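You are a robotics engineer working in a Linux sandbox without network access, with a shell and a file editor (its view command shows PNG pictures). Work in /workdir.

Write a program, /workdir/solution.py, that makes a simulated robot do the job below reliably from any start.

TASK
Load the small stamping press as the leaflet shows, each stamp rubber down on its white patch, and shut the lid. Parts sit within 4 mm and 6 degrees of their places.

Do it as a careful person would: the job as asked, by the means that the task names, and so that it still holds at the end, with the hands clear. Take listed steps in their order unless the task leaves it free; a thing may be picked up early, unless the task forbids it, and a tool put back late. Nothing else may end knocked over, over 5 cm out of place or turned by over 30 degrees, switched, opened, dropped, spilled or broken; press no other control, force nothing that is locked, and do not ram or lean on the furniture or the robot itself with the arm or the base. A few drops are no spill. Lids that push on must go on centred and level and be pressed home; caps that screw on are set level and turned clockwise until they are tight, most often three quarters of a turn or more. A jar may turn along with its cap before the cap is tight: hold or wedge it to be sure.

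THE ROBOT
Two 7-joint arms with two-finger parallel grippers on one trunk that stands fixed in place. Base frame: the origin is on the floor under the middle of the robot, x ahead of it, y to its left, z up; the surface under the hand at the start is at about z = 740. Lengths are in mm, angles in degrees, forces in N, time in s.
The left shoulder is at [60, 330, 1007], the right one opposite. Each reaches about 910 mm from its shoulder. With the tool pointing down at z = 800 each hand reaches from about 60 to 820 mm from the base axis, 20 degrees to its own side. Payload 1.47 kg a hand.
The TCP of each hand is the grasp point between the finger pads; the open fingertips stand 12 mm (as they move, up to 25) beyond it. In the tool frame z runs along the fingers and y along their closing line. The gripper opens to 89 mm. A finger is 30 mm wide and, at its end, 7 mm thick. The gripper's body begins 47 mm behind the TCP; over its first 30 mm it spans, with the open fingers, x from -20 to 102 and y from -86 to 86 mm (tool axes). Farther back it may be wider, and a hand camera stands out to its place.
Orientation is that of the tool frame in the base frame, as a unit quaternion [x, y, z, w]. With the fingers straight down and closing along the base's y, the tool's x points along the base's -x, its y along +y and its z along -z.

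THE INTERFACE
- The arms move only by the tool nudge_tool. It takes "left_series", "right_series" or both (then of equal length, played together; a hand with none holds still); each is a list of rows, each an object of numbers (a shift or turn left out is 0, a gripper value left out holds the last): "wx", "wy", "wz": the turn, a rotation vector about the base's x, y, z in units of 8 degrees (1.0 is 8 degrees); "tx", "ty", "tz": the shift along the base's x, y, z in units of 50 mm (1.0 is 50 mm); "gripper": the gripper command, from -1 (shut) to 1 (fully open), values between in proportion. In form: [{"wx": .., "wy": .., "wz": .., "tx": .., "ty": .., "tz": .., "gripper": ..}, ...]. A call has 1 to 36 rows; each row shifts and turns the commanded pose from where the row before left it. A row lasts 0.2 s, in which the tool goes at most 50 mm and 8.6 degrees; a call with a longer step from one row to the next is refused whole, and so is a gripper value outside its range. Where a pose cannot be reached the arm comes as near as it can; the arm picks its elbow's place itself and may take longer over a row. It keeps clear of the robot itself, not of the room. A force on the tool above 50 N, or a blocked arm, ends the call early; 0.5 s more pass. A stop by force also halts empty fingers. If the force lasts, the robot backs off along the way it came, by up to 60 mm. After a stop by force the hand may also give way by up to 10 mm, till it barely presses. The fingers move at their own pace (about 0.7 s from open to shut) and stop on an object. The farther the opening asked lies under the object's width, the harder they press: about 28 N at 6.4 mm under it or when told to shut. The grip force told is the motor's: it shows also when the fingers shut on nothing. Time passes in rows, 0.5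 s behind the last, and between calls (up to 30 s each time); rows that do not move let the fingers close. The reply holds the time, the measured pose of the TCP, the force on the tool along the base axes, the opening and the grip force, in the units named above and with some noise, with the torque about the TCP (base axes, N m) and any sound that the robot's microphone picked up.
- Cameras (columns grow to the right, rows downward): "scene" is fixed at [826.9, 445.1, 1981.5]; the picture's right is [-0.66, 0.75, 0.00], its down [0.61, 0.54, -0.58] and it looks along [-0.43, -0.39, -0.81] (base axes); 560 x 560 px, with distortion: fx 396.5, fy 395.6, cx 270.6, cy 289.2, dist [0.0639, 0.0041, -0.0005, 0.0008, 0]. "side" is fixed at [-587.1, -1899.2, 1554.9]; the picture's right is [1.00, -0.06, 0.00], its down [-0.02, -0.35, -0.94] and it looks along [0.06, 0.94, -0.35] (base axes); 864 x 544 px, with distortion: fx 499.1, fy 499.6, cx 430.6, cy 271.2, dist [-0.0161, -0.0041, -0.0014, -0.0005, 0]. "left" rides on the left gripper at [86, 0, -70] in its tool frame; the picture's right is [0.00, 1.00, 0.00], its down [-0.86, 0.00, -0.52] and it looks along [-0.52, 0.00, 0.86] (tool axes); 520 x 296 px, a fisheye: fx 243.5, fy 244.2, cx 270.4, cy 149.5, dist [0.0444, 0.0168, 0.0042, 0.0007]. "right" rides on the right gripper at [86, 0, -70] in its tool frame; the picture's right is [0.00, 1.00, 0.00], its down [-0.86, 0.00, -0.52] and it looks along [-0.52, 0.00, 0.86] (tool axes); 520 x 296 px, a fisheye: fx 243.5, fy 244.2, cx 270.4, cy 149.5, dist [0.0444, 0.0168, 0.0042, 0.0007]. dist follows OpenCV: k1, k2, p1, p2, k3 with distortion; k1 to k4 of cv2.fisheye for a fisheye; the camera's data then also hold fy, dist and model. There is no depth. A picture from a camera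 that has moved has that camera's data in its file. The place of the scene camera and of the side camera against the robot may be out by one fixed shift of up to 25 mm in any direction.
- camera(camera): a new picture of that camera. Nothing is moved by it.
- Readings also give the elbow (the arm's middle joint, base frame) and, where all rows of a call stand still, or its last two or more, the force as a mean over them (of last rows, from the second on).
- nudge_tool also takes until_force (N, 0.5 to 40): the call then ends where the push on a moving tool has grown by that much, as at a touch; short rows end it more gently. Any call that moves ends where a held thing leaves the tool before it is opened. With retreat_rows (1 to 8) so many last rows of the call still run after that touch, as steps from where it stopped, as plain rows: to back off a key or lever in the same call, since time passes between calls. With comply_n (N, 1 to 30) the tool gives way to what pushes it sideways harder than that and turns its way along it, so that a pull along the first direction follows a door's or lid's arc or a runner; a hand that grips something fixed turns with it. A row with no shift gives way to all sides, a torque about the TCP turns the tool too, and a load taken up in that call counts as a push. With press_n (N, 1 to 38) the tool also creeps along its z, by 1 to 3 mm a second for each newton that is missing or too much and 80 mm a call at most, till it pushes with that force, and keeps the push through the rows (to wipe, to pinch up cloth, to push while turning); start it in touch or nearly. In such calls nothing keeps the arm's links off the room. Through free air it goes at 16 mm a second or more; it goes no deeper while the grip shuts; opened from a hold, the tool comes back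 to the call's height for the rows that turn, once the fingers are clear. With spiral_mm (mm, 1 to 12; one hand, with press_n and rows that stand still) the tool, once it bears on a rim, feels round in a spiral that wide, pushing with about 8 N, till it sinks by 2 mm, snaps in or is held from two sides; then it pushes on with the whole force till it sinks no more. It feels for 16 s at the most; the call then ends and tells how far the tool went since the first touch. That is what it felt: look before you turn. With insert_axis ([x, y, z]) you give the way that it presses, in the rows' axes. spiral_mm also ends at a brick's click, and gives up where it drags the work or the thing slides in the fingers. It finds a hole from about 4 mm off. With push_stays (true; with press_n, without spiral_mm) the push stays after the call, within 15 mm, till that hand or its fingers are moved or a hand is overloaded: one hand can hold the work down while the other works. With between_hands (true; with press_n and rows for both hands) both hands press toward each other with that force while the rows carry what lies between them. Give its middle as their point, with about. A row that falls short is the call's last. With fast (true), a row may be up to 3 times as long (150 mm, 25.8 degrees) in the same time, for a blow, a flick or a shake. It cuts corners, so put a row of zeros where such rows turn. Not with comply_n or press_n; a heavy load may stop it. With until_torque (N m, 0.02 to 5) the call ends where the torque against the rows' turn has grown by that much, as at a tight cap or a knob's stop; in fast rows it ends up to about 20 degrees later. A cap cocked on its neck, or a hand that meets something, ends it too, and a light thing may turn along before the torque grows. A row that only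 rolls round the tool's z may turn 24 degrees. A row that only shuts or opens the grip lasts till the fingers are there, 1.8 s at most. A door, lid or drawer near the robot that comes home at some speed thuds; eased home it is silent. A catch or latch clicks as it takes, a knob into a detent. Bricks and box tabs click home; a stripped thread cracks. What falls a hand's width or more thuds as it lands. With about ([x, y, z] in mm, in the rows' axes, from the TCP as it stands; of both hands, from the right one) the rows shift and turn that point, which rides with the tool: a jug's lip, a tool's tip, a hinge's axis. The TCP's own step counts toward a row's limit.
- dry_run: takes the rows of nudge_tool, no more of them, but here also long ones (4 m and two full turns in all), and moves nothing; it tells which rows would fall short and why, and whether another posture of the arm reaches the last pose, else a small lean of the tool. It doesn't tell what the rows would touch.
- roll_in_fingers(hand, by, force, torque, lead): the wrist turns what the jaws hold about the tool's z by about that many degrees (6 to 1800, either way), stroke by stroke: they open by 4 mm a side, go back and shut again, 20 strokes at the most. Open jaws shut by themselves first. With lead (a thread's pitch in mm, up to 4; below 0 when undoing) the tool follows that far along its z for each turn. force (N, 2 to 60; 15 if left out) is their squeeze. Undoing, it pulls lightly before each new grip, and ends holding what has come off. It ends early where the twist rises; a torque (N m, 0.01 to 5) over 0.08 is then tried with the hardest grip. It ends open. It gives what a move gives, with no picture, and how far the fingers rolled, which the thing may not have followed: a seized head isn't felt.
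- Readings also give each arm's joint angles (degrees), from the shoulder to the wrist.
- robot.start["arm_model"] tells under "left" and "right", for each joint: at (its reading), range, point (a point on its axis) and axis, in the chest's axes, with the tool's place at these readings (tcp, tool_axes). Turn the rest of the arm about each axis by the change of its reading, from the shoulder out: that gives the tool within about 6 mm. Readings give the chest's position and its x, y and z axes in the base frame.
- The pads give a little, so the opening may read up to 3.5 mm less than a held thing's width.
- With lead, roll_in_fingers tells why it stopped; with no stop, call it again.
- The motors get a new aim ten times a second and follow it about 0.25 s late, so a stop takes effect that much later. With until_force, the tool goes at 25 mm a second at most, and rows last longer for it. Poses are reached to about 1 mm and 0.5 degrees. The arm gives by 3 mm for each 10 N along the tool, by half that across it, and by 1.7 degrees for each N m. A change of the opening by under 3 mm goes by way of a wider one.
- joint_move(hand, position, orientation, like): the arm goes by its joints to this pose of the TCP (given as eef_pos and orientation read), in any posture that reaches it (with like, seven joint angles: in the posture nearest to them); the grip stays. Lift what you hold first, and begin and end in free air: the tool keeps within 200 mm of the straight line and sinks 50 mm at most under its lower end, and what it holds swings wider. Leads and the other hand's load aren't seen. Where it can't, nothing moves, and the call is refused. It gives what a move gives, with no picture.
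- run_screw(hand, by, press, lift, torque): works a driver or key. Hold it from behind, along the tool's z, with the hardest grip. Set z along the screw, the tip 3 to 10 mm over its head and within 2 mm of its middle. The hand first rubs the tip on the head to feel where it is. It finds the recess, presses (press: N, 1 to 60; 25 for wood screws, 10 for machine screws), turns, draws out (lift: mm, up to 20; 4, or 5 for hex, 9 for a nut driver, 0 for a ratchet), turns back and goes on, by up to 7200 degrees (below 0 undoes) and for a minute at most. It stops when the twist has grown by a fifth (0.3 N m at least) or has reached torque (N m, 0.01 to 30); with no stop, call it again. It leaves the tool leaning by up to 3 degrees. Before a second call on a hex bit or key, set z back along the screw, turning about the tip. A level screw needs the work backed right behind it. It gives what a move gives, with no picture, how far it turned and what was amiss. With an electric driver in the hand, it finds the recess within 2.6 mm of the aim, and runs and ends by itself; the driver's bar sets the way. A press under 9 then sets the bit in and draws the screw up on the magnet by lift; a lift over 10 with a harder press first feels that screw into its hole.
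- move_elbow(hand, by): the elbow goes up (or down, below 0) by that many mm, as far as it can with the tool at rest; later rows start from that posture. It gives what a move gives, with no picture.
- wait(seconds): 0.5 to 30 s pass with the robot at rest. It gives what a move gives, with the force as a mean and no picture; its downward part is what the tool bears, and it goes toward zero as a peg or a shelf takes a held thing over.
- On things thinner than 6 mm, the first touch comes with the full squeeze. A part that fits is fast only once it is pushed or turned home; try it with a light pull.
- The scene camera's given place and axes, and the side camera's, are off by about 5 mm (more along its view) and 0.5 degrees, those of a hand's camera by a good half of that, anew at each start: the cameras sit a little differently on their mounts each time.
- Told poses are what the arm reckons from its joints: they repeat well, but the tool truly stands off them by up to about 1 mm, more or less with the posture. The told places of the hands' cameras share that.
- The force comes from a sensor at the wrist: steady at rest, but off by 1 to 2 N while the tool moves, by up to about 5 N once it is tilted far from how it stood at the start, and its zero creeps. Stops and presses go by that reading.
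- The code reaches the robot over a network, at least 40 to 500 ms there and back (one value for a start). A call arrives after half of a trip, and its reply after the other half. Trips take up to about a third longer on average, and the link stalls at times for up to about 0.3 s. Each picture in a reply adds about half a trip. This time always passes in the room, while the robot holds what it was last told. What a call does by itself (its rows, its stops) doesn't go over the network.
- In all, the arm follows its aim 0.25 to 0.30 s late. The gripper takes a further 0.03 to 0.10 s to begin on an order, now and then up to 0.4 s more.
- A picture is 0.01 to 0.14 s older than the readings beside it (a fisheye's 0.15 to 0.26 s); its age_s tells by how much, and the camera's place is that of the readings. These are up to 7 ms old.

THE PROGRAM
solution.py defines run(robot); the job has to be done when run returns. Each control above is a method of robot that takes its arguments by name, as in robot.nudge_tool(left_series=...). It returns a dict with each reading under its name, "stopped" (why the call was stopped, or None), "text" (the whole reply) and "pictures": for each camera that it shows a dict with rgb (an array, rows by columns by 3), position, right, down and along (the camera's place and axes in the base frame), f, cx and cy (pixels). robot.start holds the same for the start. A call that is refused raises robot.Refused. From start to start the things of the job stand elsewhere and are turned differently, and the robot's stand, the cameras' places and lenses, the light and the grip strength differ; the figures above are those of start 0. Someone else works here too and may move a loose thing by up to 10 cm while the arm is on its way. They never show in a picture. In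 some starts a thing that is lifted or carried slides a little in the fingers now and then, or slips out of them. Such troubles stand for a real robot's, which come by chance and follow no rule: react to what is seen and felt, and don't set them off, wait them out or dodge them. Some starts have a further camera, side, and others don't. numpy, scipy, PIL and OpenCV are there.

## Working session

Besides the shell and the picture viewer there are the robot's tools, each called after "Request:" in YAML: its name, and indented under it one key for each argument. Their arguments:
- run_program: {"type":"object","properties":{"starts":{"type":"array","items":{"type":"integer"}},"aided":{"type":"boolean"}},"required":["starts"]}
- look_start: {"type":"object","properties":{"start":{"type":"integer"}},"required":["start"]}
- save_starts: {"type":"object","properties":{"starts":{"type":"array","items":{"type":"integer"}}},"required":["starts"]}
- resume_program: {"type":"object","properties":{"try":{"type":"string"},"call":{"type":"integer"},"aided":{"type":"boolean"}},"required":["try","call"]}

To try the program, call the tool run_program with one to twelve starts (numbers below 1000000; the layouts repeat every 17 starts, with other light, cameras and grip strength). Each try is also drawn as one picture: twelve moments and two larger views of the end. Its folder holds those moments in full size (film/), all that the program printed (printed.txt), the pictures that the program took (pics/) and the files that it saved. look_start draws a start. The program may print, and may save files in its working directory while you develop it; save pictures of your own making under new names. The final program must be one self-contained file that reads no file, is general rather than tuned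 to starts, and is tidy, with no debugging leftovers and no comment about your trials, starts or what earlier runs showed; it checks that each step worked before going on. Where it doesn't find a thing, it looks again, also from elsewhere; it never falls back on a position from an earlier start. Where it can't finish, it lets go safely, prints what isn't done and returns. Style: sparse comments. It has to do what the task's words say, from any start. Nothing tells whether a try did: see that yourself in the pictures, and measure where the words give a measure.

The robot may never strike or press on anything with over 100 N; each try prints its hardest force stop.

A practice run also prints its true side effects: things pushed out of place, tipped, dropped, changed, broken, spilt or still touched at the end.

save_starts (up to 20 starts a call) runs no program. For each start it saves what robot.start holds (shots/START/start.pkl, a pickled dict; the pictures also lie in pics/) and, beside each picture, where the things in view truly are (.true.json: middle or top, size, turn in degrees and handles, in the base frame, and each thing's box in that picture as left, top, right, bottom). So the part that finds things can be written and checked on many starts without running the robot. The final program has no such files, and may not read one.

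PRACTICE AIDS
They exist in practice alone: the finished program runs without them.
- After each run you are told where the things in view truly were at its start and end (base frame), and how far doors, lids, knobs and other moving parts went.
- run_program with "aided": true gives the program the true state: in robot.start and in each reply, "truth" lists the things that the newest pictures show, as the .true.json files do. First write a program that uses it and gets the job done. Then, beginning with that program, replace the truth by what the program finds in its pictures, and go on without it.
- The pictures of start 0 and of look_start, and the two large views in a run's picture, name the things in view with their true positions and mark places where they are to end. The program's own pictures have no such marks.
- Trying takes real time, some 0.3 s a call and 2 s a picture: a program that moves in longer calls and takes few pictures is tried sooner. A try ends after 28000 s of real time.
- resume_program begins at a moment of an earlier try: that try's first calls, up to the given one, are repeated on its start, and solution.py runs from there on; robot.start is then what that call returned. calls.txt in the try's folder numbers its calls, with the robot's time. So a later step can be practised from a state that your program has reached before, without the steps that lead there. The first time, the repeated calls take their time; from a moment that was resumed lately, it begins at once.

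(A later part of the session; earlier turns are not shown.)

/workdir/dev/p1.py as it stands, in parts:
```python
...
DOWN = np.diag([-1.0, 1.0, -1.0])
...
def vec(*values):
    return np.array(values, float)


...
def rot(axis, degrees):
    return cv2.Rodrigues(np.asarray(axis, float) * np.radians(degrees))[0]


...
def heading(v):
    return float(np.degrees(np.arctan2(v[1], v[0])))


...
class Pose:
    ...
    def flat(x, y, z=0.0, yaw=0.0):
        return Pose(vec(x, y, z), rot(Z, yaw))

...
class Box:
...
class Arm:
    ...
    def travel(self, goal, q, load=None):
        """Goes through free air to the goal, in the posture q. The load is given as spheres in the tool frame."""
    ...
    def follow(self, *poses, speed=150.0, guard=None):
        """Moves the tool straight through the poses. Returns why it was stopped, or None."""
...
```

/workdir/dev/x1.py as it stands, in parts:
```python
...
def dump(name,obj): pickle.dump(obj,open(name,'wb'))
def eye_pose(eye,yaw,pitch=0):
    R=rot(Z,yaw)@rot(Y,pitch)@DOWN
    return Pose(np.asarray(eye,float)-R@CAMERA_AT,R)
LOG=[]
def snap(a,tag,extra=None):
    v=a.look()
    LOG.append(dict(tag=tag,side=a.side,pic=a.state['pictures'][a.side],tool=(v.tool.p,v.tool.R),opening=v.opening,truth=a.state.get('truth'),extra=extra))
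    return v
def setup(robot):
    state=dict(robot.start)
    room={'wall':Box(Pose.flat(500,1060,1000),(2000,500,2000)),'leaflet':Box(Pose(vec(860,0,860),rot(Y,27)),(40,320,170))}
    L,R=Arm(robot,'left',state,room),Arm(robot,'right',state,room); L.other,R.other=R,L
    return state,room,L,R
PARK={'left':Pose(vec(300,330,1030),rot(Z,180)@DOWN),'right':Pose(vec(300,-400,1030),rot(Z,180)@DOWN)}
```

```bash
cd /workdir; ls; ls dev runs; cat dev/p1.py
```

```text
dev
pics
runs
shots
show_truth.py
solution.py
start0
v
dev:
base.py
e1.py
e2.py
e3.py
e4.py
p1.py
sheet.py
ut.py
x1.py

runs:
002_start0
003_start0
004_start0
005_start0
006_start0
007_start0
008_start0
009_start0
010_start11
010_start2
"""Loads the small stamping press as its leaflet shows and shuts the lid.

Lengths are in mm and angles in degrees. The press frame has its origin in the middle of the well,
x toward the hinge and the red dot at (-x, -y); heights are always those of the base frame.
"""
import itertools
from dataclasses import dataclass

import cv2
import numpy as np
from scipy import ndimage
from scipy.optimize import least_squares
from scipy.spatial.transform import Rotation

X, Y, Z = np.eye(3)
DOWN = np.diag([-1.0, 1.0, -1.0])
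TABLE = 740.0
CAMERA_AT = np.array([86.0, 0.0, -70.0])


class Trouble(Exception):
    """A step that could not be carried out."""


# ---------------------------------------------------------------- geometry

def vec(*values):
    return np.array(values, float)


def unit(v):
    return np.asarray(v, float) / np.linalg.norm(v)


def rot(axis, degrees):
    return cv2.Rodrigues(np.asarray(axis, float) * np.radians(degrees))[0]


def turn_of(R):
    return np.degrees(Rotation.from_matrix(R).as_rotvec())


def wrap(angle, period=360.0):
    return (angle + period / 2) % period - period / 2


def heading(v):
    return float(np.degrees(np.arctan2(v[1], v[0])))


def cos(degrees):
    return np.cos(np.radians(degrees))


def sin(degrees):
    return np.sin(np.radians(degrees))


@dataclass
class Pose:
    p: np.ndarray
    R: np.ndarray

    @staticmethod
    def flat(x, y, z=0.0, yaw=0.0):
        return Pose(vec(x, y, z), rot(Z, yaw))

    def __matmul__(self, other):
        if isinstance(other, Pose):
            return Pose(self.p + self.R @ other.p, self.R @ other.R)
        return np.asarray(other, float) @ self.R.T + self.p

    def __add__(self, shift):
        return Pose(self.p + shift, self.R)

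    @property
    def inv(self):
        return Pose(-self.R.T @ self.p, self.R.T)

    @property
    def yaw(self):
        return heading(self.R[:, 0])

    def toward(self, other, share):
        turn = turn_of(other.R @ self.R.T)
        return Pose(self.p + share * (other.p - self.p), rot(turn, share) @ self.R)

    def gap(self, other):
        """Horizontal distance and turn about the vertical from here to the other pose."""
        return float(np.linalg.norm((other.p - self.p)[:2])), float(wrap(other.yaw - self.yaw))


@dataclass
class Box:
    pose: Pose
    half: tuple

    def distance(self, points):
        d = np.abs(self.pose.inv @ points) - self.half
        return np.linalg.norm(np.maximum(d, 0), axis=-1) + np.minimum(d.max(-1), 0)

    def corners(self):
        return self.pose @ (np.array(list(itertools.product((-1, 1), repeat=3))) * self.half)


# ---------------------------------------------------------------- the arms

def tip_reach(opening):
    """How far the fingertips stand beyond the TCP."""
    return float(np.sqrt(55.0 ** 2 - (opening / 2 - 8.5) ** 2) - 29.5)


def hand_spheres(opening):
    knuckle = [(0, s * (44 + 0.38 * opening), -42 - 0.25 * opening, 10) for s in (-1, 1)]
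    return np.array(knuckle + [(0, -25, -72, 30), (0, 25, -72, 30), (0, -14, -120, 38), (0, 14, -120, 38),
                               (-42, 0, -100, 24), (0, 0, -175, 46), (0, 0, -235, 50), (88, 0, -82, 22)], float)


def finger_spheres(opening):
    return np.array([(x, s * (opening / 2 + 5), z, 9) for x in (-8, 8) for s in (-1, 1)
                     for z in (-12, tip_reach(opening) - 8)], float)


class Chain:
    """Kinematics of one arm."""

    def __init__(self, model, chest):
        self.at = np.array(model["at"])
        self.range = np.array(model["range"])
        self.points = chest @ np.array(model["point"])
        self.axes = np.array([unit(chest.R @ a) for a in model["axis"]])
        self.tool = chest @ Pose(np.array(model["tcp"]),
                                 Rotation.from_matrix(np.array(model["tool_axes"]).T).as_matrix())
        self.shoulder = self.points[0]

    def forward(self, q):
        R, t, points, axes = np.eye(3), np.zeros(3), np.empty((7, 3)), np.empty((7, 3))
        for i, turn in enumerate(self.axes * np.radians(q - self.at)[:, None]):
            points[i], axes[i] = R @ self.points[i] + t, R @ self.axes[i]
            R = R @ cv2.Rodrigues(turn)[0]
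            t = points[i] - R @ self.points[i]
        return Pose(t, R) @ self.tool, points, axes

    def inverse(self, goal, q, fixed=None):
        q = np.array(q, float)
        for _ in range(30):
            tool, points, axes = self.forward(q)
            error = np.r_[(goal.p - tool.p) / 300, cv2.Rodrigues(goal.R @ tool.R.T)[0].ravel()]
            if np.abs(error).max() < 2e-3:
                return q
            J = np.r_[np.cross(axes, tool.p - points).T / 300, axes.T]
            if fixed is not None:
                J[:, fixed] = 0
            error *= min(1.0, 0.5 / np.linalg.norm(error))
            q += np.degrees(J.T @ np.linalg.solve(J @ J.T + 2e-3 * np.eye(6), error))
        return None

    def postures(self, goal):
        """Joint angles that reach the goal, the elbow highest first."""
        wrist = goal @ vec(0, 0, -247) - self.shoulder
        if np.linalg.norm(wrist) > 725:
            return
        sense = np.sign(self.axes[0, 2])
        q = vec(sense * heading(wrist), np.linalg.norm(wrist) / 7 - 58, 0, 195 - np.linalg.norm(wrist) / 5, 0, 70, 0)
        tool, _, axes = self.forward(q)
        q[6] = turn_of(goal.R @ tool.R.T) @ axes[6]
        middle = self.inverse(goal, q, fixed=2)
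        last = {s: q if middle is None else middle for s in (-1, 0, 1)}
        for swivel in (0, 20, -20, 40, -40, 60, -60, 80, -80):
            seed = last[np.sign(swivel)].copy()
            seed[0] -= (swivel - seed[2]) * cos(seed[1])
            seed[2] = swivel
            found = self.inverse(goal, seed, fixed=2)
            if found is not None:
                last[np.sign(swivel)] = found
                yield np.r_[found[:6], wrap(found[6])]

    def slack(self, q):
        """Degrees to the nearest joint limit or to the stretched elbow."""
        return float(min((q - self.range[:, 0]).min(), (self.range[:, 1] - q).min(), q[3] - 32))

    def spheres(self, q, hand):
        tool, points, _ = self.forward(q)
        upper = [np.r_[points[0] + s * (points[3] - points[0]), 72] for s in (0.3, 0.65, 1.0)]
        fore = [np.r_[points[3] + s * (points[5] - points[3]), 62] for s in (0.25, 0.5, 0.75, 1.0)]
        return np.r_[upper, fore, np.c_[tool @ hand[:, :3], hand[:, 3]]]


class Arm:
    def __init__(self, robot, side, state, room):
        self.robot, self.side, self.state, self.room = robot, side, state, room
        chest = Pose(np.array(state["chest position"]), np.array(state["chest axes"]).T)
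        self.chain = Chain(state["arm_model"][side], chest)
        self.aim = self.pose
        self.mount = np.zeros(6)
        self.other = None
        self.settled = True

    def _read(self, name):
        return np.array(self.state[f"{self.side}_{name}"], float)

    @property
    def pose(self):
        return Pose(self._read("eef_pos"), Rotation.from_quat(self._read("orientation")).as_matrix())

    @property
    def q(self):
        return self._read("joint angles")

    @property
    def opening(self):
        return float(self._read("opening"))

    def _call(self, control, **arguments):
        reply = getattr(self.robot, control)(**arguments)
        self.state.update(reply)
        return reply

    # planning

    def room_for(self, q, hand, beside=None):
        """Least distance of the arm from the room and from the other arm."""
        own = self.chain.spheres(q, hand)
        if beside is None:
            beside = self.other.chain.spheres(self.other.q, hand_spheres(self.other.opening))
        apart = np.linalg.norm(own[:, None, :3] - beside[:, :3], axis=2) - own[:, 3:] - beside[:, 3]
        return min([apart.min() - 10, (own[:, 2] - own[:, 3]).min() - TABLE]
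                   + [(box.distance(own[:, :3]) - own[:, 3]).min() for box in self.room.values()])

    def plan(self, poses, opening, beside=None):
        """The best first posture for following the poses, as (cost, joint angles), or None."""
        path = [poses[0]]
        for a, b in zip(poses, poses[1:]):
            n = int(max(np.linalg.norm(b.p - a.p) / 120, np.linalg.norm(turn_of(b.R @ a.R.T)) / 40)) + 1
            path += [a.toward(b, (i + 1) / n) for i in range(n)]
        hand, best = hand_spheres(opening), None
        for first in self.chain.postures(poses[0]):
            q, slack, room = first, 90.0, 90.0
            for pose in path:
                q = self.chain.inverse(pose, q)
                if q is None:
                    break
                slack, room = min(slack, self.chain.slack(q)), min(room, self.room_for(q, hand, beside))
                if slack < 4 or room < 6:
                    break
            else:
                cost = abs(first[2]) / 40 + max(0, 22 - slack) / 5 + max(0, 25 - room) / 6
                if best is None or cost < best[0]:
                    best = cost, first
            if best is not None and best[0] <= abs(first[2]) / 40 + 0.5:
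                break
        return best

    def _way_is_free(self, way, hand):
        for a, b in zip(way, way[1:]):
            ends = [self.chain.spheres(q, hand) for q in (a, b)]
            floor = min([TABLE + 45] + [(s[:, 2] - s[:, 3]).min() - 2 for s in ends])
            least = min([15] + [self.room_for(q, hand) - 2 for q in (a, b)])
            for share in np.linspace(0, 1, int(np.abs(b - a).max() / 8) + 3)[1:-1]:
                q = a + share * (b - a)
                s = self.chain.spheres(q, hand)
                if (s[:, 2] - s[:, 3]).min() < floor or self.room_for(q, hand) < least:
                    return False
        return True

    def _raised(self, q, rise):
        tool = self.chain.forward(q)[0]
        out = (tool.p - self.chain.shoulder) * (1, 1, 0)
        raised = self.chain.inverse(tool + (Z * rise - unit(out) * 0.6 * rise * (np.linalg.norm(out) > 480)), q)
        return raised if raised is not None and self.chain.slack(raised) > 1 else None

    # moving

    def travel(self, goal, q, load=None):
        """Goes through free air to the goal, in the posture q. The load is given as spheres in the tool frame."""
        hand = np.r_[hand_spheres(self.opening), finger_spheres(self.opening), np.zeros((0, 4)) if load is None else load]
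        for rises in sorted(itertools.product((0, 50, 120, 200), repeat=2), key=sum):
            vias = [self._raised(end, rise) for end, rise in zip((self.q, q), rises) if rise]
            if any(via is None for via in vias) or not self._way_is_free([self.q] + vias + [q], hand):
                continue
            try:
                for via in vias:
                    self._joint_move(self.chain.forward(via)[0], via)
                self._joint_move(goal, q)
                return
            except self.robot.Refused:
                continue
        raise Trouble(f"the {self.side} arm finds no free way")

    def _joint_move(self, goal, q):
        reply = self._call("joint_move", hand=self.side, position=goal.p.tolist(),
                           orientation=Rotation.from_matrix(goal.R).as_quat().tolist(), like=q.tolist())
        self.aim, self.settled = self.pose if reply["stopped"] else goal, False
        if reply["stopped"]:
            raise Trouble(f"the {self.side} arm was stopped on its way: {reply['stopped']}")

    def reach(self, goal):
        plan = self.plan([goal], self.opening)
        if plan is not None:
            self.travel(goal, plan[1])
        return plan is not None

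    def follow(self, *poses, speed=150.0, guard=None):
        """Moves the tool straight through the poses. Returns why it was stopped, or None."""
        rows = []
        for a, b in zip((self.aim,) + poses, poses):
            shift, turn = b.p - a.p, turn_of(b.R @ a.R.T)
            n = int(max(np.linalg.norm(shift) / (0.2 * speed), np.linalg.norm(turn) / 8)) + 1
            rows += [dict(zip(("tx", "ty", "tz", "wx", "wy", "wz"), (np.r_[shift / 50, turn / 8] / n).tolist()))] * n
        extra = {} if guard is None else {"until_force": guard}
        self.settled = False
        for i in range(0, len(rows), 36):
            reply = self._call("nudge_tool", **{f"{self.side}_series": rows[i:i + 36]}, **extra)
            if reply["stopped"]:
                self.aim = self.pose
                return reply["stopped"]
        self.aim = poses[-1] if np.linalg.norm(poses[-1].p - self.pose.p) < 4 else self.pose
        return None

    def trim(self, goal, within=0.5):
        """Takes out what the last move left over."""
        for _ in range(3):
            now = self.pose
            turn = goal.R @ now.R.T
            if np.linalg.norm(goal.p - now.p) < within and np.linalg.norm(turn_of(turn)) < 0.3:
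                break
            self.follow(Pose(self.aim.p + 0.8 * (goal.p - now.p), rot(turn_of(turn), 0.8) @ self.aim.R), speed=30)
            self.aim = goal

    def grip(self, opening):
        self._call("nudge_tool", **{f"{self.side}_series": [{"gripper": float(np.clip(opening / 44.5 - 1, -1, 1))}]})
        return self.opening

    def look(self):
        if not self.settled:
            self._call("wait", seconds=0.5)
            self.settled = True
        picture = self._call("camera", camera=self.side)["pictures"][self.side]
        return View(picture, self, self.pose, self.opening)


# ---------------------------------------------------------------- pictures

class View:
    """One picture of a hand camera, placed with the arm's measured camera mount."""

    def __init__(self, picture, arm, tool, opening):
        self.rgb = np.ascontiguousarray(picture["rgb"]).astype(np.float32)
        self.arm, self.tool, self.opening = arm, tool, opening
        axes = np.array([picture["right"], picture["down"], picture["along"]], float).T
        self.told = Pose(np.array(picture["position"], float), Rotation.from_matrix(axes).as_matrix())
        self.focal = vec(picture["f"], picture.get("fy", picture["f"]))
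        self.centre = vec(picture["cx"], picture["cy"])
        self.dist = np.array(picture["dist"], float)

    def camera(self, mount=None):
        mount = self.arm.mount if mount is None else mount
        return self.told @ Pose(mount[:3], rot(mount[3:], 1))

    def project(self, points, mount=None):
        q = self.camera(mount).inv @ points
        r = np.hypot(q[..., 0], q[..., 1]) + 1e-9
        t = np.minimum(np.arctan2(r, q[..., 2]), 1.5)
        return q[..., :2] * (t * np.polyval(np.r_[self.dist[::-1], 1], t * t) / r)[..., None] * self.focal + self.centre
```

```bash
cd /workdir; cat dev/x1.py dev/e4.py dev/ut.py dev/sheet.py show_truth.py; cat shots/0/pics/000_scene.true.json | head -c 5000
```

```text
import pickle
def dump(name,obj): pickle.dump(obj,open(name,'wb'))
def eye_pose(eye,yaw,pitch=0):
    R=rot(Z,yaw)@rot(Y,pitch)@DOWN
    return Pose(np.asarray(eye,float)-R@CAMERA_AT,R)
LOG=[]
def snap(a,tag,extra=None):
    v=a.look()
    LOG.append(dict(tag=tag,side=a.side,pic=a.state['pictures'][a.side],tool=(v.tool.p,v.tool.R),opening=v.opening,truth=a.state.get('truth'),extra=extra))
    return v
def setup(robot):
    state=dict(robot.start)
    room={'wall':Box(Pose.flat(500,1060,1000),(2000,500,2000)),'leaflet':Box(Pose(vec(860,0,860),rot(Y,27)),(40,320,170))}
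    L,R=Arm(robot,'left',state,room),Arm(robot,'right',state,room); L.other,R.other=R,L
    return state,room,L,R
PARK={'left':Pose(vec(300,330,1030),rot(Z,180)@DOWN),'right':Pose(vec(300,-400,1030),rot(Z,180)@DOWN)}
def run(robot):
    state,room,L,R=setup(robot)
    T={t['name']:t for t in robot.start['truth']}
    pr=T['small stamping press']; P=Pose.flat(*pr['centre'][:2],0,pr['yaw'])@Pose.flat(-3.5,0)
    room['rack']=Box(Pose.flat(620,-360,820),(200,180,80))
    def go(a,pose,tag):
        plan=a.plan([pose],a.opening)
        if plan is None: print(tag,'unreachable'); return False
        t=state['t']; a.travel(pose,plan[1]); print(tag,np.round(plan[1]),np.round(a.q-plan[1]),round(state['t']-t,1)); 
        if tag!='park': snap(a,tag)
        return True
    try:
        go(L,PARK['left'],'park')
        for a,spots in ((R,[((540,-160,1120),90),((560,-180,1120),-90)]),(L,[((580,150,1100),90),((560,400,1100),-90)])):
            for eye,yaw in spots: go(a,eye_pose(eye,yaw,10),'survey')
            az=heading(P.p-a.chain.shoulder)
            for k,(dyaw,h) in enumerate(((55,200),(140,270),(220,200),(305,270))):
                for back in (0,40,80,120,160):
                    d=rot(Z,az+dyaw)@X
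                    eye=P.p+Z*(758+h)-d*h*0.3-rot(Z,az)@X*back
                    pose=eye_pose(eye,az+dyaw,10)
                    if a.plan([pose],89) is not None: go(a,pose,'press'); break
                else: print('no view',k)
            go(a,PARK[a.side],'park')
    finally:
        dump('log.pkl',dict(log=LOG,truth=robot.start['truth']))
import sys,json,glob,os,cv2,numpy as np
sys.path.insert(0,'/workdir/dev')
from base import Cam
def load(f):
    d=json.load(open(f[:-4]+'.json')); d['rgb']=cv2.imread(f)[...,::-1].copy(); return Cam(d)
def save(f,im,s=1):
    if s!=1: im=cv2.resize(im,None,fx=s,fy=s,interpolation=cv2.INTER_CUBIC)
    cv2.imwrite(f,im[...,::-1] if im.ndim==3 else im)
def grid(ims,n):
    ims=list(ims)
    H=max(i.shape[0] for i in ims); W=max(i.shape[1] for i in ims)
    ims=[cv2.copyMakeBorder(i if i.ndim==3 else np.dstack([i]*3),0,H-i.shape[0],0,W-i.shape[1],cv2.BORDER_CONSTANT) for i in ims]
    while len(ims)%n: ims.append(ims[0]*0)
    return np.vstack([np.hstack(ims[i:i+n]) for i in range(0,len(ims),n)])
def ruled(im,x0,y1,res,step=10,lab=20):
    im=im.copy(); H,W=im.shape[:2]; ov=im.copy()
    for x in np.arange(np.ceil(x0/step)*step,x0+W*res,step):
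        u=int(round((x-x0)/res-.5)); cv2.line(ov,(u,0),(u,H),(255,255,0),1)
    for y in np.arange(np.floor(y1/step)*step,y1-H*res,-step):
        v=int(round((y1-y)/res-.5)); cv2.line(ov,(0,v),(W,v),(255,255,0),1)
    im=cv2.addWeighted(im,.8,ov,.2,0)
    for x in np.arange(np.ceil(x0/lab)*lab,x0+W*res,lab):
        cv2.putText(im,'%d'%x,(int((x-x0)/res)-8,12),0,.4,(255,255,0),1)
    for y in np.arange(np.floor(y1/lab)*lab,y1-H*res,-lab):
        cv2.putText(im,'%d'%y,(0,int((y1-y)/res)+4),0,.4,(255,255,0),1)
    return im
def gam(im,g=.6): return (255*(im/255.)**g).astype(np.uint8)
import sys; sys.path.insert(0,'/workdir/dev')
from ut import *
d=sys.argv[1]; pat=sys.argv[2]; a=int(sys.argv[3]) if len(sys.argv)>3 else 0; e=int(sys.argv[4]) if len(sys.argv)>4 else 999
fs=[f for f in sorted(glob.glob(d+'/pics/*.png')) if any(p in f for p in pat.split(','))][a:e]
ims=[]
for f in fs:
    im=gam(cv2.imread(f)[...,::-1],.75)
    if 'flip' in sys.argv: im=im[::-1,::-1]
    im=np.ascontiguousarray(im); cv2.putText(im,os.path.basename(f)[:-4],(4,14),0,.5,(255,255,0),1); ims.append(im)
save('/workdir/v/a.png',grid(ims,3)); print(len(fs))
import json,glob,sys
for s in range(17):
    th={}
    L=[]
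    for c in ['scene','left','right','side']:
        try: d=json.load(open(f'shots/{s}/pics/000_{c}.true.json'))
        except: continue
        for t in d['things']:
            k=(t['name'],tuple(t['centre']))
            th[k]=t
    print('== start',s, json.load(open(f'shots/{s}/pics/000_scene.json'))['position'])
    for k,t in th.items():
        print('  ',{a:b for a,b in t.items() if a not in('box','foot_top_z')}.values().__repr__()[12:-1])
{"time_s": 0.0, "things": [{"name": "small stamping press", "centre": [484.0, 15.0, 749.0], "size": [189.0, 230.0, 18.0], "yaw": 122.0, "tilt": 0, "foot_top_z": [740.0, 758.0], "box": [206, 335, 275, 409]}, {"name": "daisy rubber stamp", "centre": [695.0, 362.0, 752.0], "size": [40.0, 40.0, 8.0], "yaw": 90.0, "tilt": 180, "foot_top_z": [748.0, 756.0], "box": [272, 494, 287, 511]}, {"name": "butterfly rubber stamp", "centre": [695.0, 298.0, 752.0], "size": [34.0, 26.0, 8.0], "yaw": 90.0, "tilt": 180, "foot_top_z": [748.0, 756.0], "box": [254, 478, 268, 494]}, {"name": "star rubber stamp", "centre": [697.0, 234.0, 752.0], "size": [30.0, 29.0, 8.0], "yaw": 90.0, "tilt": 180, "foot_top_z": [748.0, 756.0], "box": [241, 462, 251, 474]}, {"name": "leaf rubber stamp", "centre": [628.0, 370.0, 752.0], "size": [20.0, 40.0, 8.0], "yaw": 90.0, "tilt": 180, "foot_top_z": [748.0, 756.0], "box": [292, 478, 302, 490]}, {"name": "heart rubber stamp", "centre": [628.0, 322.0, 752.0], "size": [26.0, 25.0, 8.0], "yaw": 90.0, "tilt": 180, "foot_top_z": [748.0, 756.0], "box": [280, 468, 288, 477]}, {"name": "greeting rubber stamp", "centre": [628.0, 248.0, 752.0], "size": [66.0, 18.0, 8.0], "yaw": 90.0, "tilt": 180, "foot_top_z": [748.0, 756.0], "box": [255, 442, 275, 464]}, {"name": "teal magnet", "centre": [599.0, 461.0, 744.0], "size": [40.0, 12.0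, 8.0], "yaw": -16.0, "tilt": 0, "foot_top_z": [740.0, 748.0], "box": [322, 494, 337, 507]}, {"name": "teal magnet", "centre": [710.0, 146.0, 744.0], "size": [40.0, 12.0, 8.0], "yaw": -157.0, "tilt": 0, "foot_top_z": [740.0, 748.0], "box": [217, 444, 226, 459]}, {"name": "teal magnet", "centre": [531.0, 409.0, 751.0], "size": [40.0, 12.0, 8.0], "yaw": 55.0, "tilt": 20, "foot_top_z": [740.0, 761.0], "box": [325, 458, 333, 475]}, {"name": "teal magnet", "centre": [775.0, 287.0, 744.0], "size": [40.0, 12.0, 8.0], "yaw": -21.0, "tilt": 0, "foot_top_z": [740.0, 748.0], "box": [233, 501, 247, 513]}, {"name": "lilac card panel", "centre": [618.0, -277.0, 803.0], "size": [114.0, 162.0, 1.0], "yaw": -98.0, "tilt": 90, "foot_top_z": [746.0, 860.0], "box": [124, 316, 174, 357]}, {"name": "magnetic grid sheet", "centre": [613.0, -316.0, 820.0], "size": [148.0, 196.0, 2.0], "yaw": -98.0, "tilt": 90, "foot_top_z": [746.0, 894.0], "box": [110, 300, 171, 351]}, {"name": "thick foam pad", "centre": [608.0, -356.0, 820.0], "size": [148.0, 196.0, 4.0], "yaw": 82.0, "tilt": 90, "foot_top_z": [746.0, 894.0], "box": [103, 292, 162, 342]}, {"name": "small press lid", "centre": [384.0, 176.0, 760.0], "handles": [[333.0, 259.0, 763.0]], "moves": "turns", "axis": [-0.85, -0.53, 0.0], "pivot": [435.0, 94.0, 759.0], "now": 178.0, "shut_open": [0.0, 178.0], "box": [263, 343, 331, 417]}, {"name": "stamp board", "centre": [610.0, 300.0, 744.0], "size": [210.0, 250.0, 8.0], "yaw": -90.0, "tilt": 0, "foot_top_z": [740.0, 748.0], "box": [227, 407, 338, 528]}]}
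```

```bash
cd /workdir; cat dev/base.py | head -80; python3 dev/sheet.py runs/010_start2 left,right; ls runs/010_start2/pics
```

```text
import numpy as np, cv2
from scipy.spatial.transform import Rotation as Rot

def unit(v):
    v=np.asarray(v,float); return v/np.linalg.norm(v)
def rot(axis,deg):
    return Rot.from_rotvec(unit(axis)*np.radians(deg)).as_matrix()
DOWN=np.diag([-1.,1,-1])
X,Y,Z=np.eye(3)
CAM_P=np.array([86.,0,-70])
CAM_R=np.array([[0,1,0],[-0.8556,0,-0.5176],[-0.5176,0,0.8556]]).T

class Cam:
    def __init__(s,p):
        s.rgb=p.get('rgb'); s.p=np.array(p['position'],float)
        s.R=np.array([p['right'],p['down'],p['along']],float)
        s.K=np.array([[p['f'],0,p['cx']],[0,p.get('fy',p['f']),p['cy']],[0,0,1.]])
        s.d=np.array(p['dist'],float); s.fish=p['model']=='fisheye'
    def project(s,P):
        P=np.asarray(P,float); q=(P-s.p)@s.R.T
        if s.fish:
            r=np.hypot(q[...,0],q[...,1])+1e-9; t=np.arctan2(r,q[...,2]); t2=t*t
            k=t*(1+t2*(s.d[0]+t2*(s.d[1]+t2*(s.d[2]+t2*s.d[3]))))/r
            x,y=q[...,0]*k,q[...,1]*k
        else:
            x,y=q[...,0]/q[...,2],q[...,1]/q[...,2]; r2=x*x+y*y; d=s.d
            k=1+r2*(d[0]+r2*(d[1]+r2*d[4]))
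            x,y=x*k+2*d[2]*x*y+d[3]*(r2+2*x*x),y*k+d[2]*(r2+2*y*y)+2*d[3]*x*y
        return np.stack([x*s.K[0,0]+s.K[0,2],y*s.K[1,1]+s.K[1,2]],-1)
    def rays(s,uv):
        uv=np.asarray(uv,float); sh=uv.shape[:-1]; u=uv.reshape(-1,1,2)
        n=(cv2.fisheye.undistortPoints(u,s.K,s.d) if s.fish else cv2.undistortPoints(u,s.K,s.d)).reshape(-1,2)
        v=np.c_[n,np.ones(len(n))]@s.R
        return (v/np.linalg.norm(v,axis=1,keepdims=True)).reshape(sh+(3,))
    def hit(s,uv,z):
        v=s.rays(uv); return s.p+v*((z-s.p[2])/v[...,2])[...,None]
    def plane(s,o,u,v,w,h,res):
        a,b=np.meshgrid((np.arange(int(w/res))+.5)*res,(np.arange(int(h/res))+.5)*res)
        m=s.project(np.asarray(o,float)+a[...,None]*np.asarray(u,float)+b[...,None]*np.asarray(v,float)).astype(np.float32)
        return cv2.remap(s.rgb,m[...,0],m[...,1],cv2.INTER_CUBIC)

class Bot:
    def __init__(s,robot):
        s.robot=robot; s.r=dict(robot.start); s.cmd={h:s.pose(h) for h in ('left','right')}
    def take(s,r):
        s.r.update(r); return r
    def pose(s,h):
        return np.array(s.r[h+'_eef_pos'],float),Rot.from_quat(s.r[h+'_orientation']).as_matrix()
    def rows(s,p0,R0,p1,R1,step=45,turn=8,grip=None):
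        w=Rot.from_matrix(R1@R0.T).as_rotvec(degrees=True); d=np.asarray(p1,float)-p0
        n=int(max(1,np.ceil(np.linalg.norm(d)/step),np.ceil(np.linalg.norm(w)/turn)))
        row=dict(zip(('tx','ty','tz','wx','wy','wz'),map(float,np.r_[d/50/n,w/8/n])))
        if grip is not None: row['gripper']=grip
        return [dict(row) for _ in range(n)]
    def play(s,h,rows,**kw):
        for i in range(0,len(rows),36):
            r=s.take(s.robot.nudge_tool(**{h+'_series':rows[i:i+36]},**kw))
            if r['stopped']: break
        return r
    def move(s,h,p,R=None,step=45,turn=8,grip=None,**kw):
        p0,R0=s.cmd[h]; R=R0 if R is None else R
        r=s.play(h,s.rows(p0,R0,p,R,step,turn,grip),**kw)
        s.cmd[h]=s.pose(h) if r['stopped'] or 'out of reach' in r['text'] else (np.array(p,float),R)
        return r
    def look(s,h):
        r=s.take(s.robot.camera(camera=h)); return Cam(r['pictures'][h])
def tool_for_camera(c,R):
    return np.asarray(c,float)-R@CAM_P

def skew_rot(a,t):
    c,s=np.cos(t),np.sin(t); x,y,z=a; k=1-c
    return np.array([[c+x*x*k,x*y*k-z*s,x*z*k+y*s],[x*y*k+z*s,c+y*y*k,y*z*k-x*s],[x*z*k-y*s,y*z*k+x*s,c+z*z*k]])
class Kin:
    def __init__(s,m,chest):
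        s.at=np.array(m['at']); s.rng=np.array(m['range']); s.pt=np.array(m['point'])+chest
        s.ax=np.array([unit(a) for a in m['axis']]); s.tcp=np.array(m['tcp'])+chest
        s.R0=Rot.from_matrix(np.array(m['tool_axes']).T).as_matrix()
    def fk(s,q):
        R=np.eye(3); t=np.zeros(3); P=np.zeros((7,3)); A=np.zeros((7,3))
        for i,d in enumerate(np.radians(q-s.at)):
14
000_left.json
000_left.png
000_right.json
000_right.png
000_scene.json
000_scene.png
000_side.json
000_side.png
005_right.json
005_right.png
009_right.json
009_right.png
013_right.json
013_right.png
017_right.json
017_right.png
020_right.json
020_right.png
024_right.json
024_right.png
029_left.json
029_left.png
033_left.json
033_left.png
037_left.json
037_left.png
041_left.json
041_left.png
044_left.json
044_left.png
048_left.json
048_left.png
```

View /workdir/v/a.png

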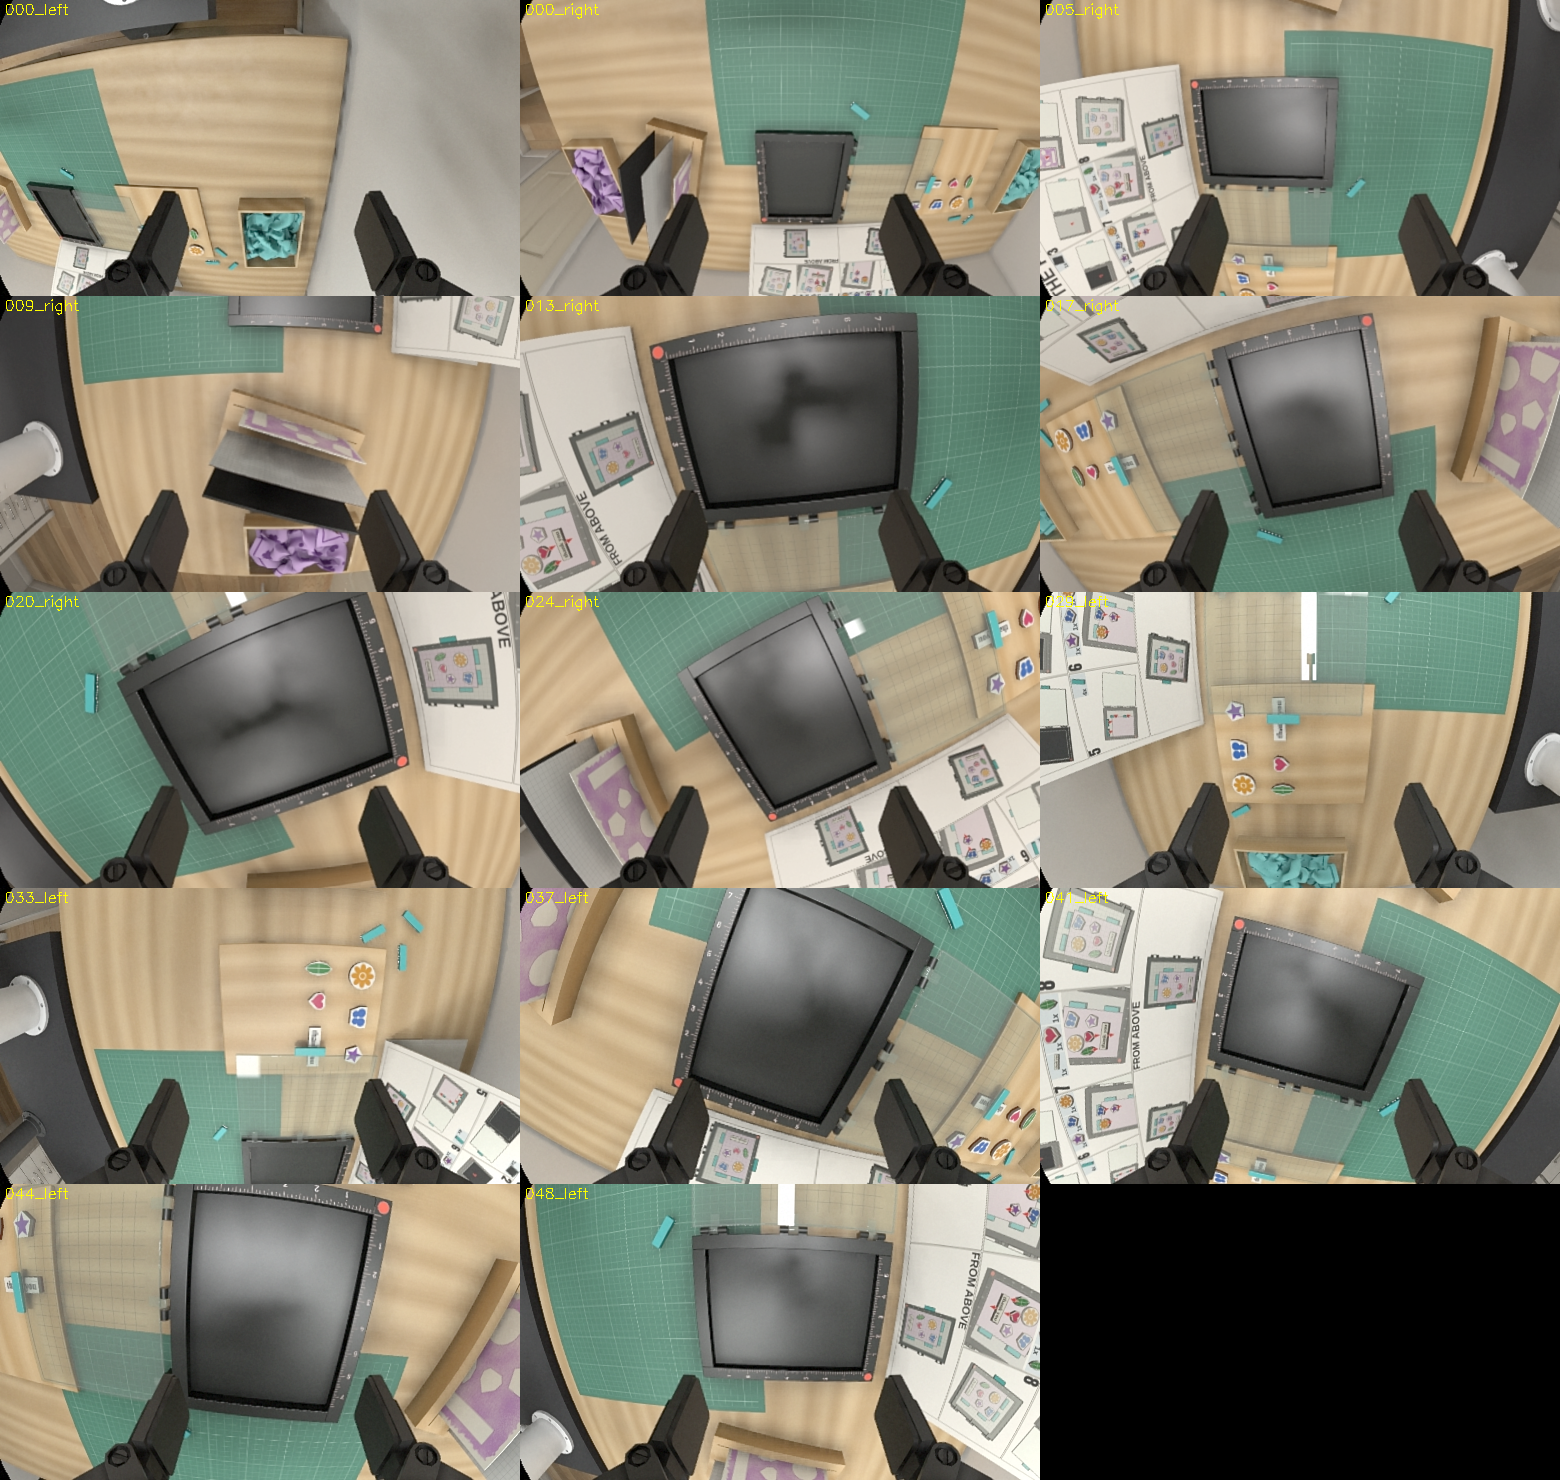

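View /workdir/start0/pics/000_scene.png

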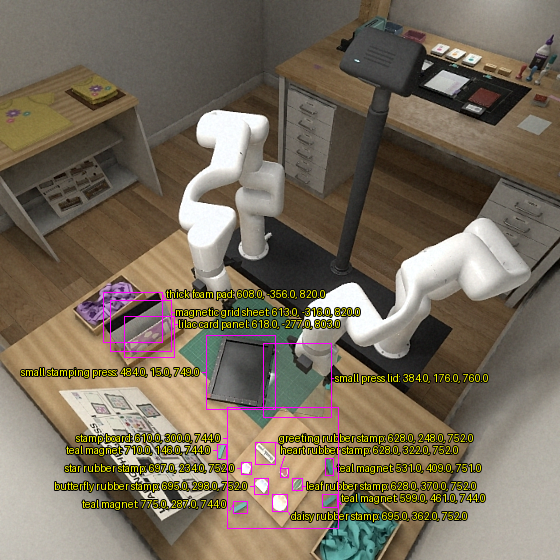

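```bash
cd /workdir; cat > dev/e5.py <<'EOF'
def close_poses(a,target):
    az=heading(target-a.chain.shoulder); best=None
    for lean in (0,20,35):
        for turn in (180,120,-120,70,-70):
            R=rot(rot(Z,az)@Y,-lean)@rot(Z,az+turn)@DOWN
            poses=[Pose(target,R)@Pose(vec(0,s,-75),np.eye(3)) for s in (-45,45)]
            plan=a.plan(poses,a.opening)
            if plan and (best is None or plan[0]+lean/20<best[0]): best=(plan[0]+lean/20,plan[1],poses)
        if best and best[0]<lean/20+1: break
    return best
def run(robot):
    state,room,L,R=setup(robot)
    T={}
    def learn():
        for t in state.get('truth') or []: T[(t['name'],tuple(t['centre']))]=t
    learn()
    def go(a,pose,tag):
        plan=a.plan([pose],a.opening)
        if plan is None: print(tag,'unreachable'); return False
        a.travel(pose,plan[1])
        if tag!='park': snap(a,tag); learn()
        return True
    def named(n): return [t for k,t in T.items() if n in k[0]]
    room['rack']=Box(Pose.flat(620,-360,820),(200,180,80))
    try:
        go(L,PARK['left'],'park')
        for a,spots in ((R,[((540,-160,1120),90),((560,-180,1120),-90)]),(L,[((580,150,1100),90),((560,400,1100),-90)])):
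            for eye,yaw in spots: go(a,eye_pose(eye,yaw,10),'survey')
            pr=named('stamping press')[0]; P=Pose.flat(*pr['centre'][:2],0,pr['yaw'])@Pose.flat(-3.5,0)
            if a is R:
                g=named('grid')[0]; G=Pose.flat(*g['centre'][:2],0,g['yaw'])
                for dx,hd in ((-130,0),(0,0),(90,180)):
                    for back in (0,40,80):
                        if go(a,eye_pose(G@vec(dx,-back,1075),G.yaw+hd,10),'rack'): break
            az=heading(P.p-a.chain.shoulder)
            for k,(dyaw,h) in enumerate(((55,200),(140,270),(220,200),(305,270))):
                for back in (0,40,80,120,160):
                    d=rot(Z,az+dyaw)@X
                    eye=P.p+Z*(758+h)-d*h*0.3-rot(Z,az)@X*back
                    pose=eye_pose(eye,az+dyaw,10)
                    if a.plan([pose],89) is not None: go(a,pose,'press'); break
                else: print('no view',k)
            if a is L:
                for t in named('magnet')+named('greeting')+named('heart')+named('butterfly'):
                    if 'grid' in t['name']: continue
                    b=close_poses(a,vec(*t['centre']))
                    if b is None: print('no close view',t['name'],t['centre']); continue
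                    a.travel(b[2][0],b[1]); snap(a,'close',t); a.follow(b[2][1]); snap(a,'close',t)
            go(a,PARK[a.side],'park')
    finally:
        dump('log.pkl',dict(log=LOG,truth=list(T.values())))
EOF
cat dev/p1.py dev/x1.py dev/e5.py > solution.py
```

```text
(no output)
```

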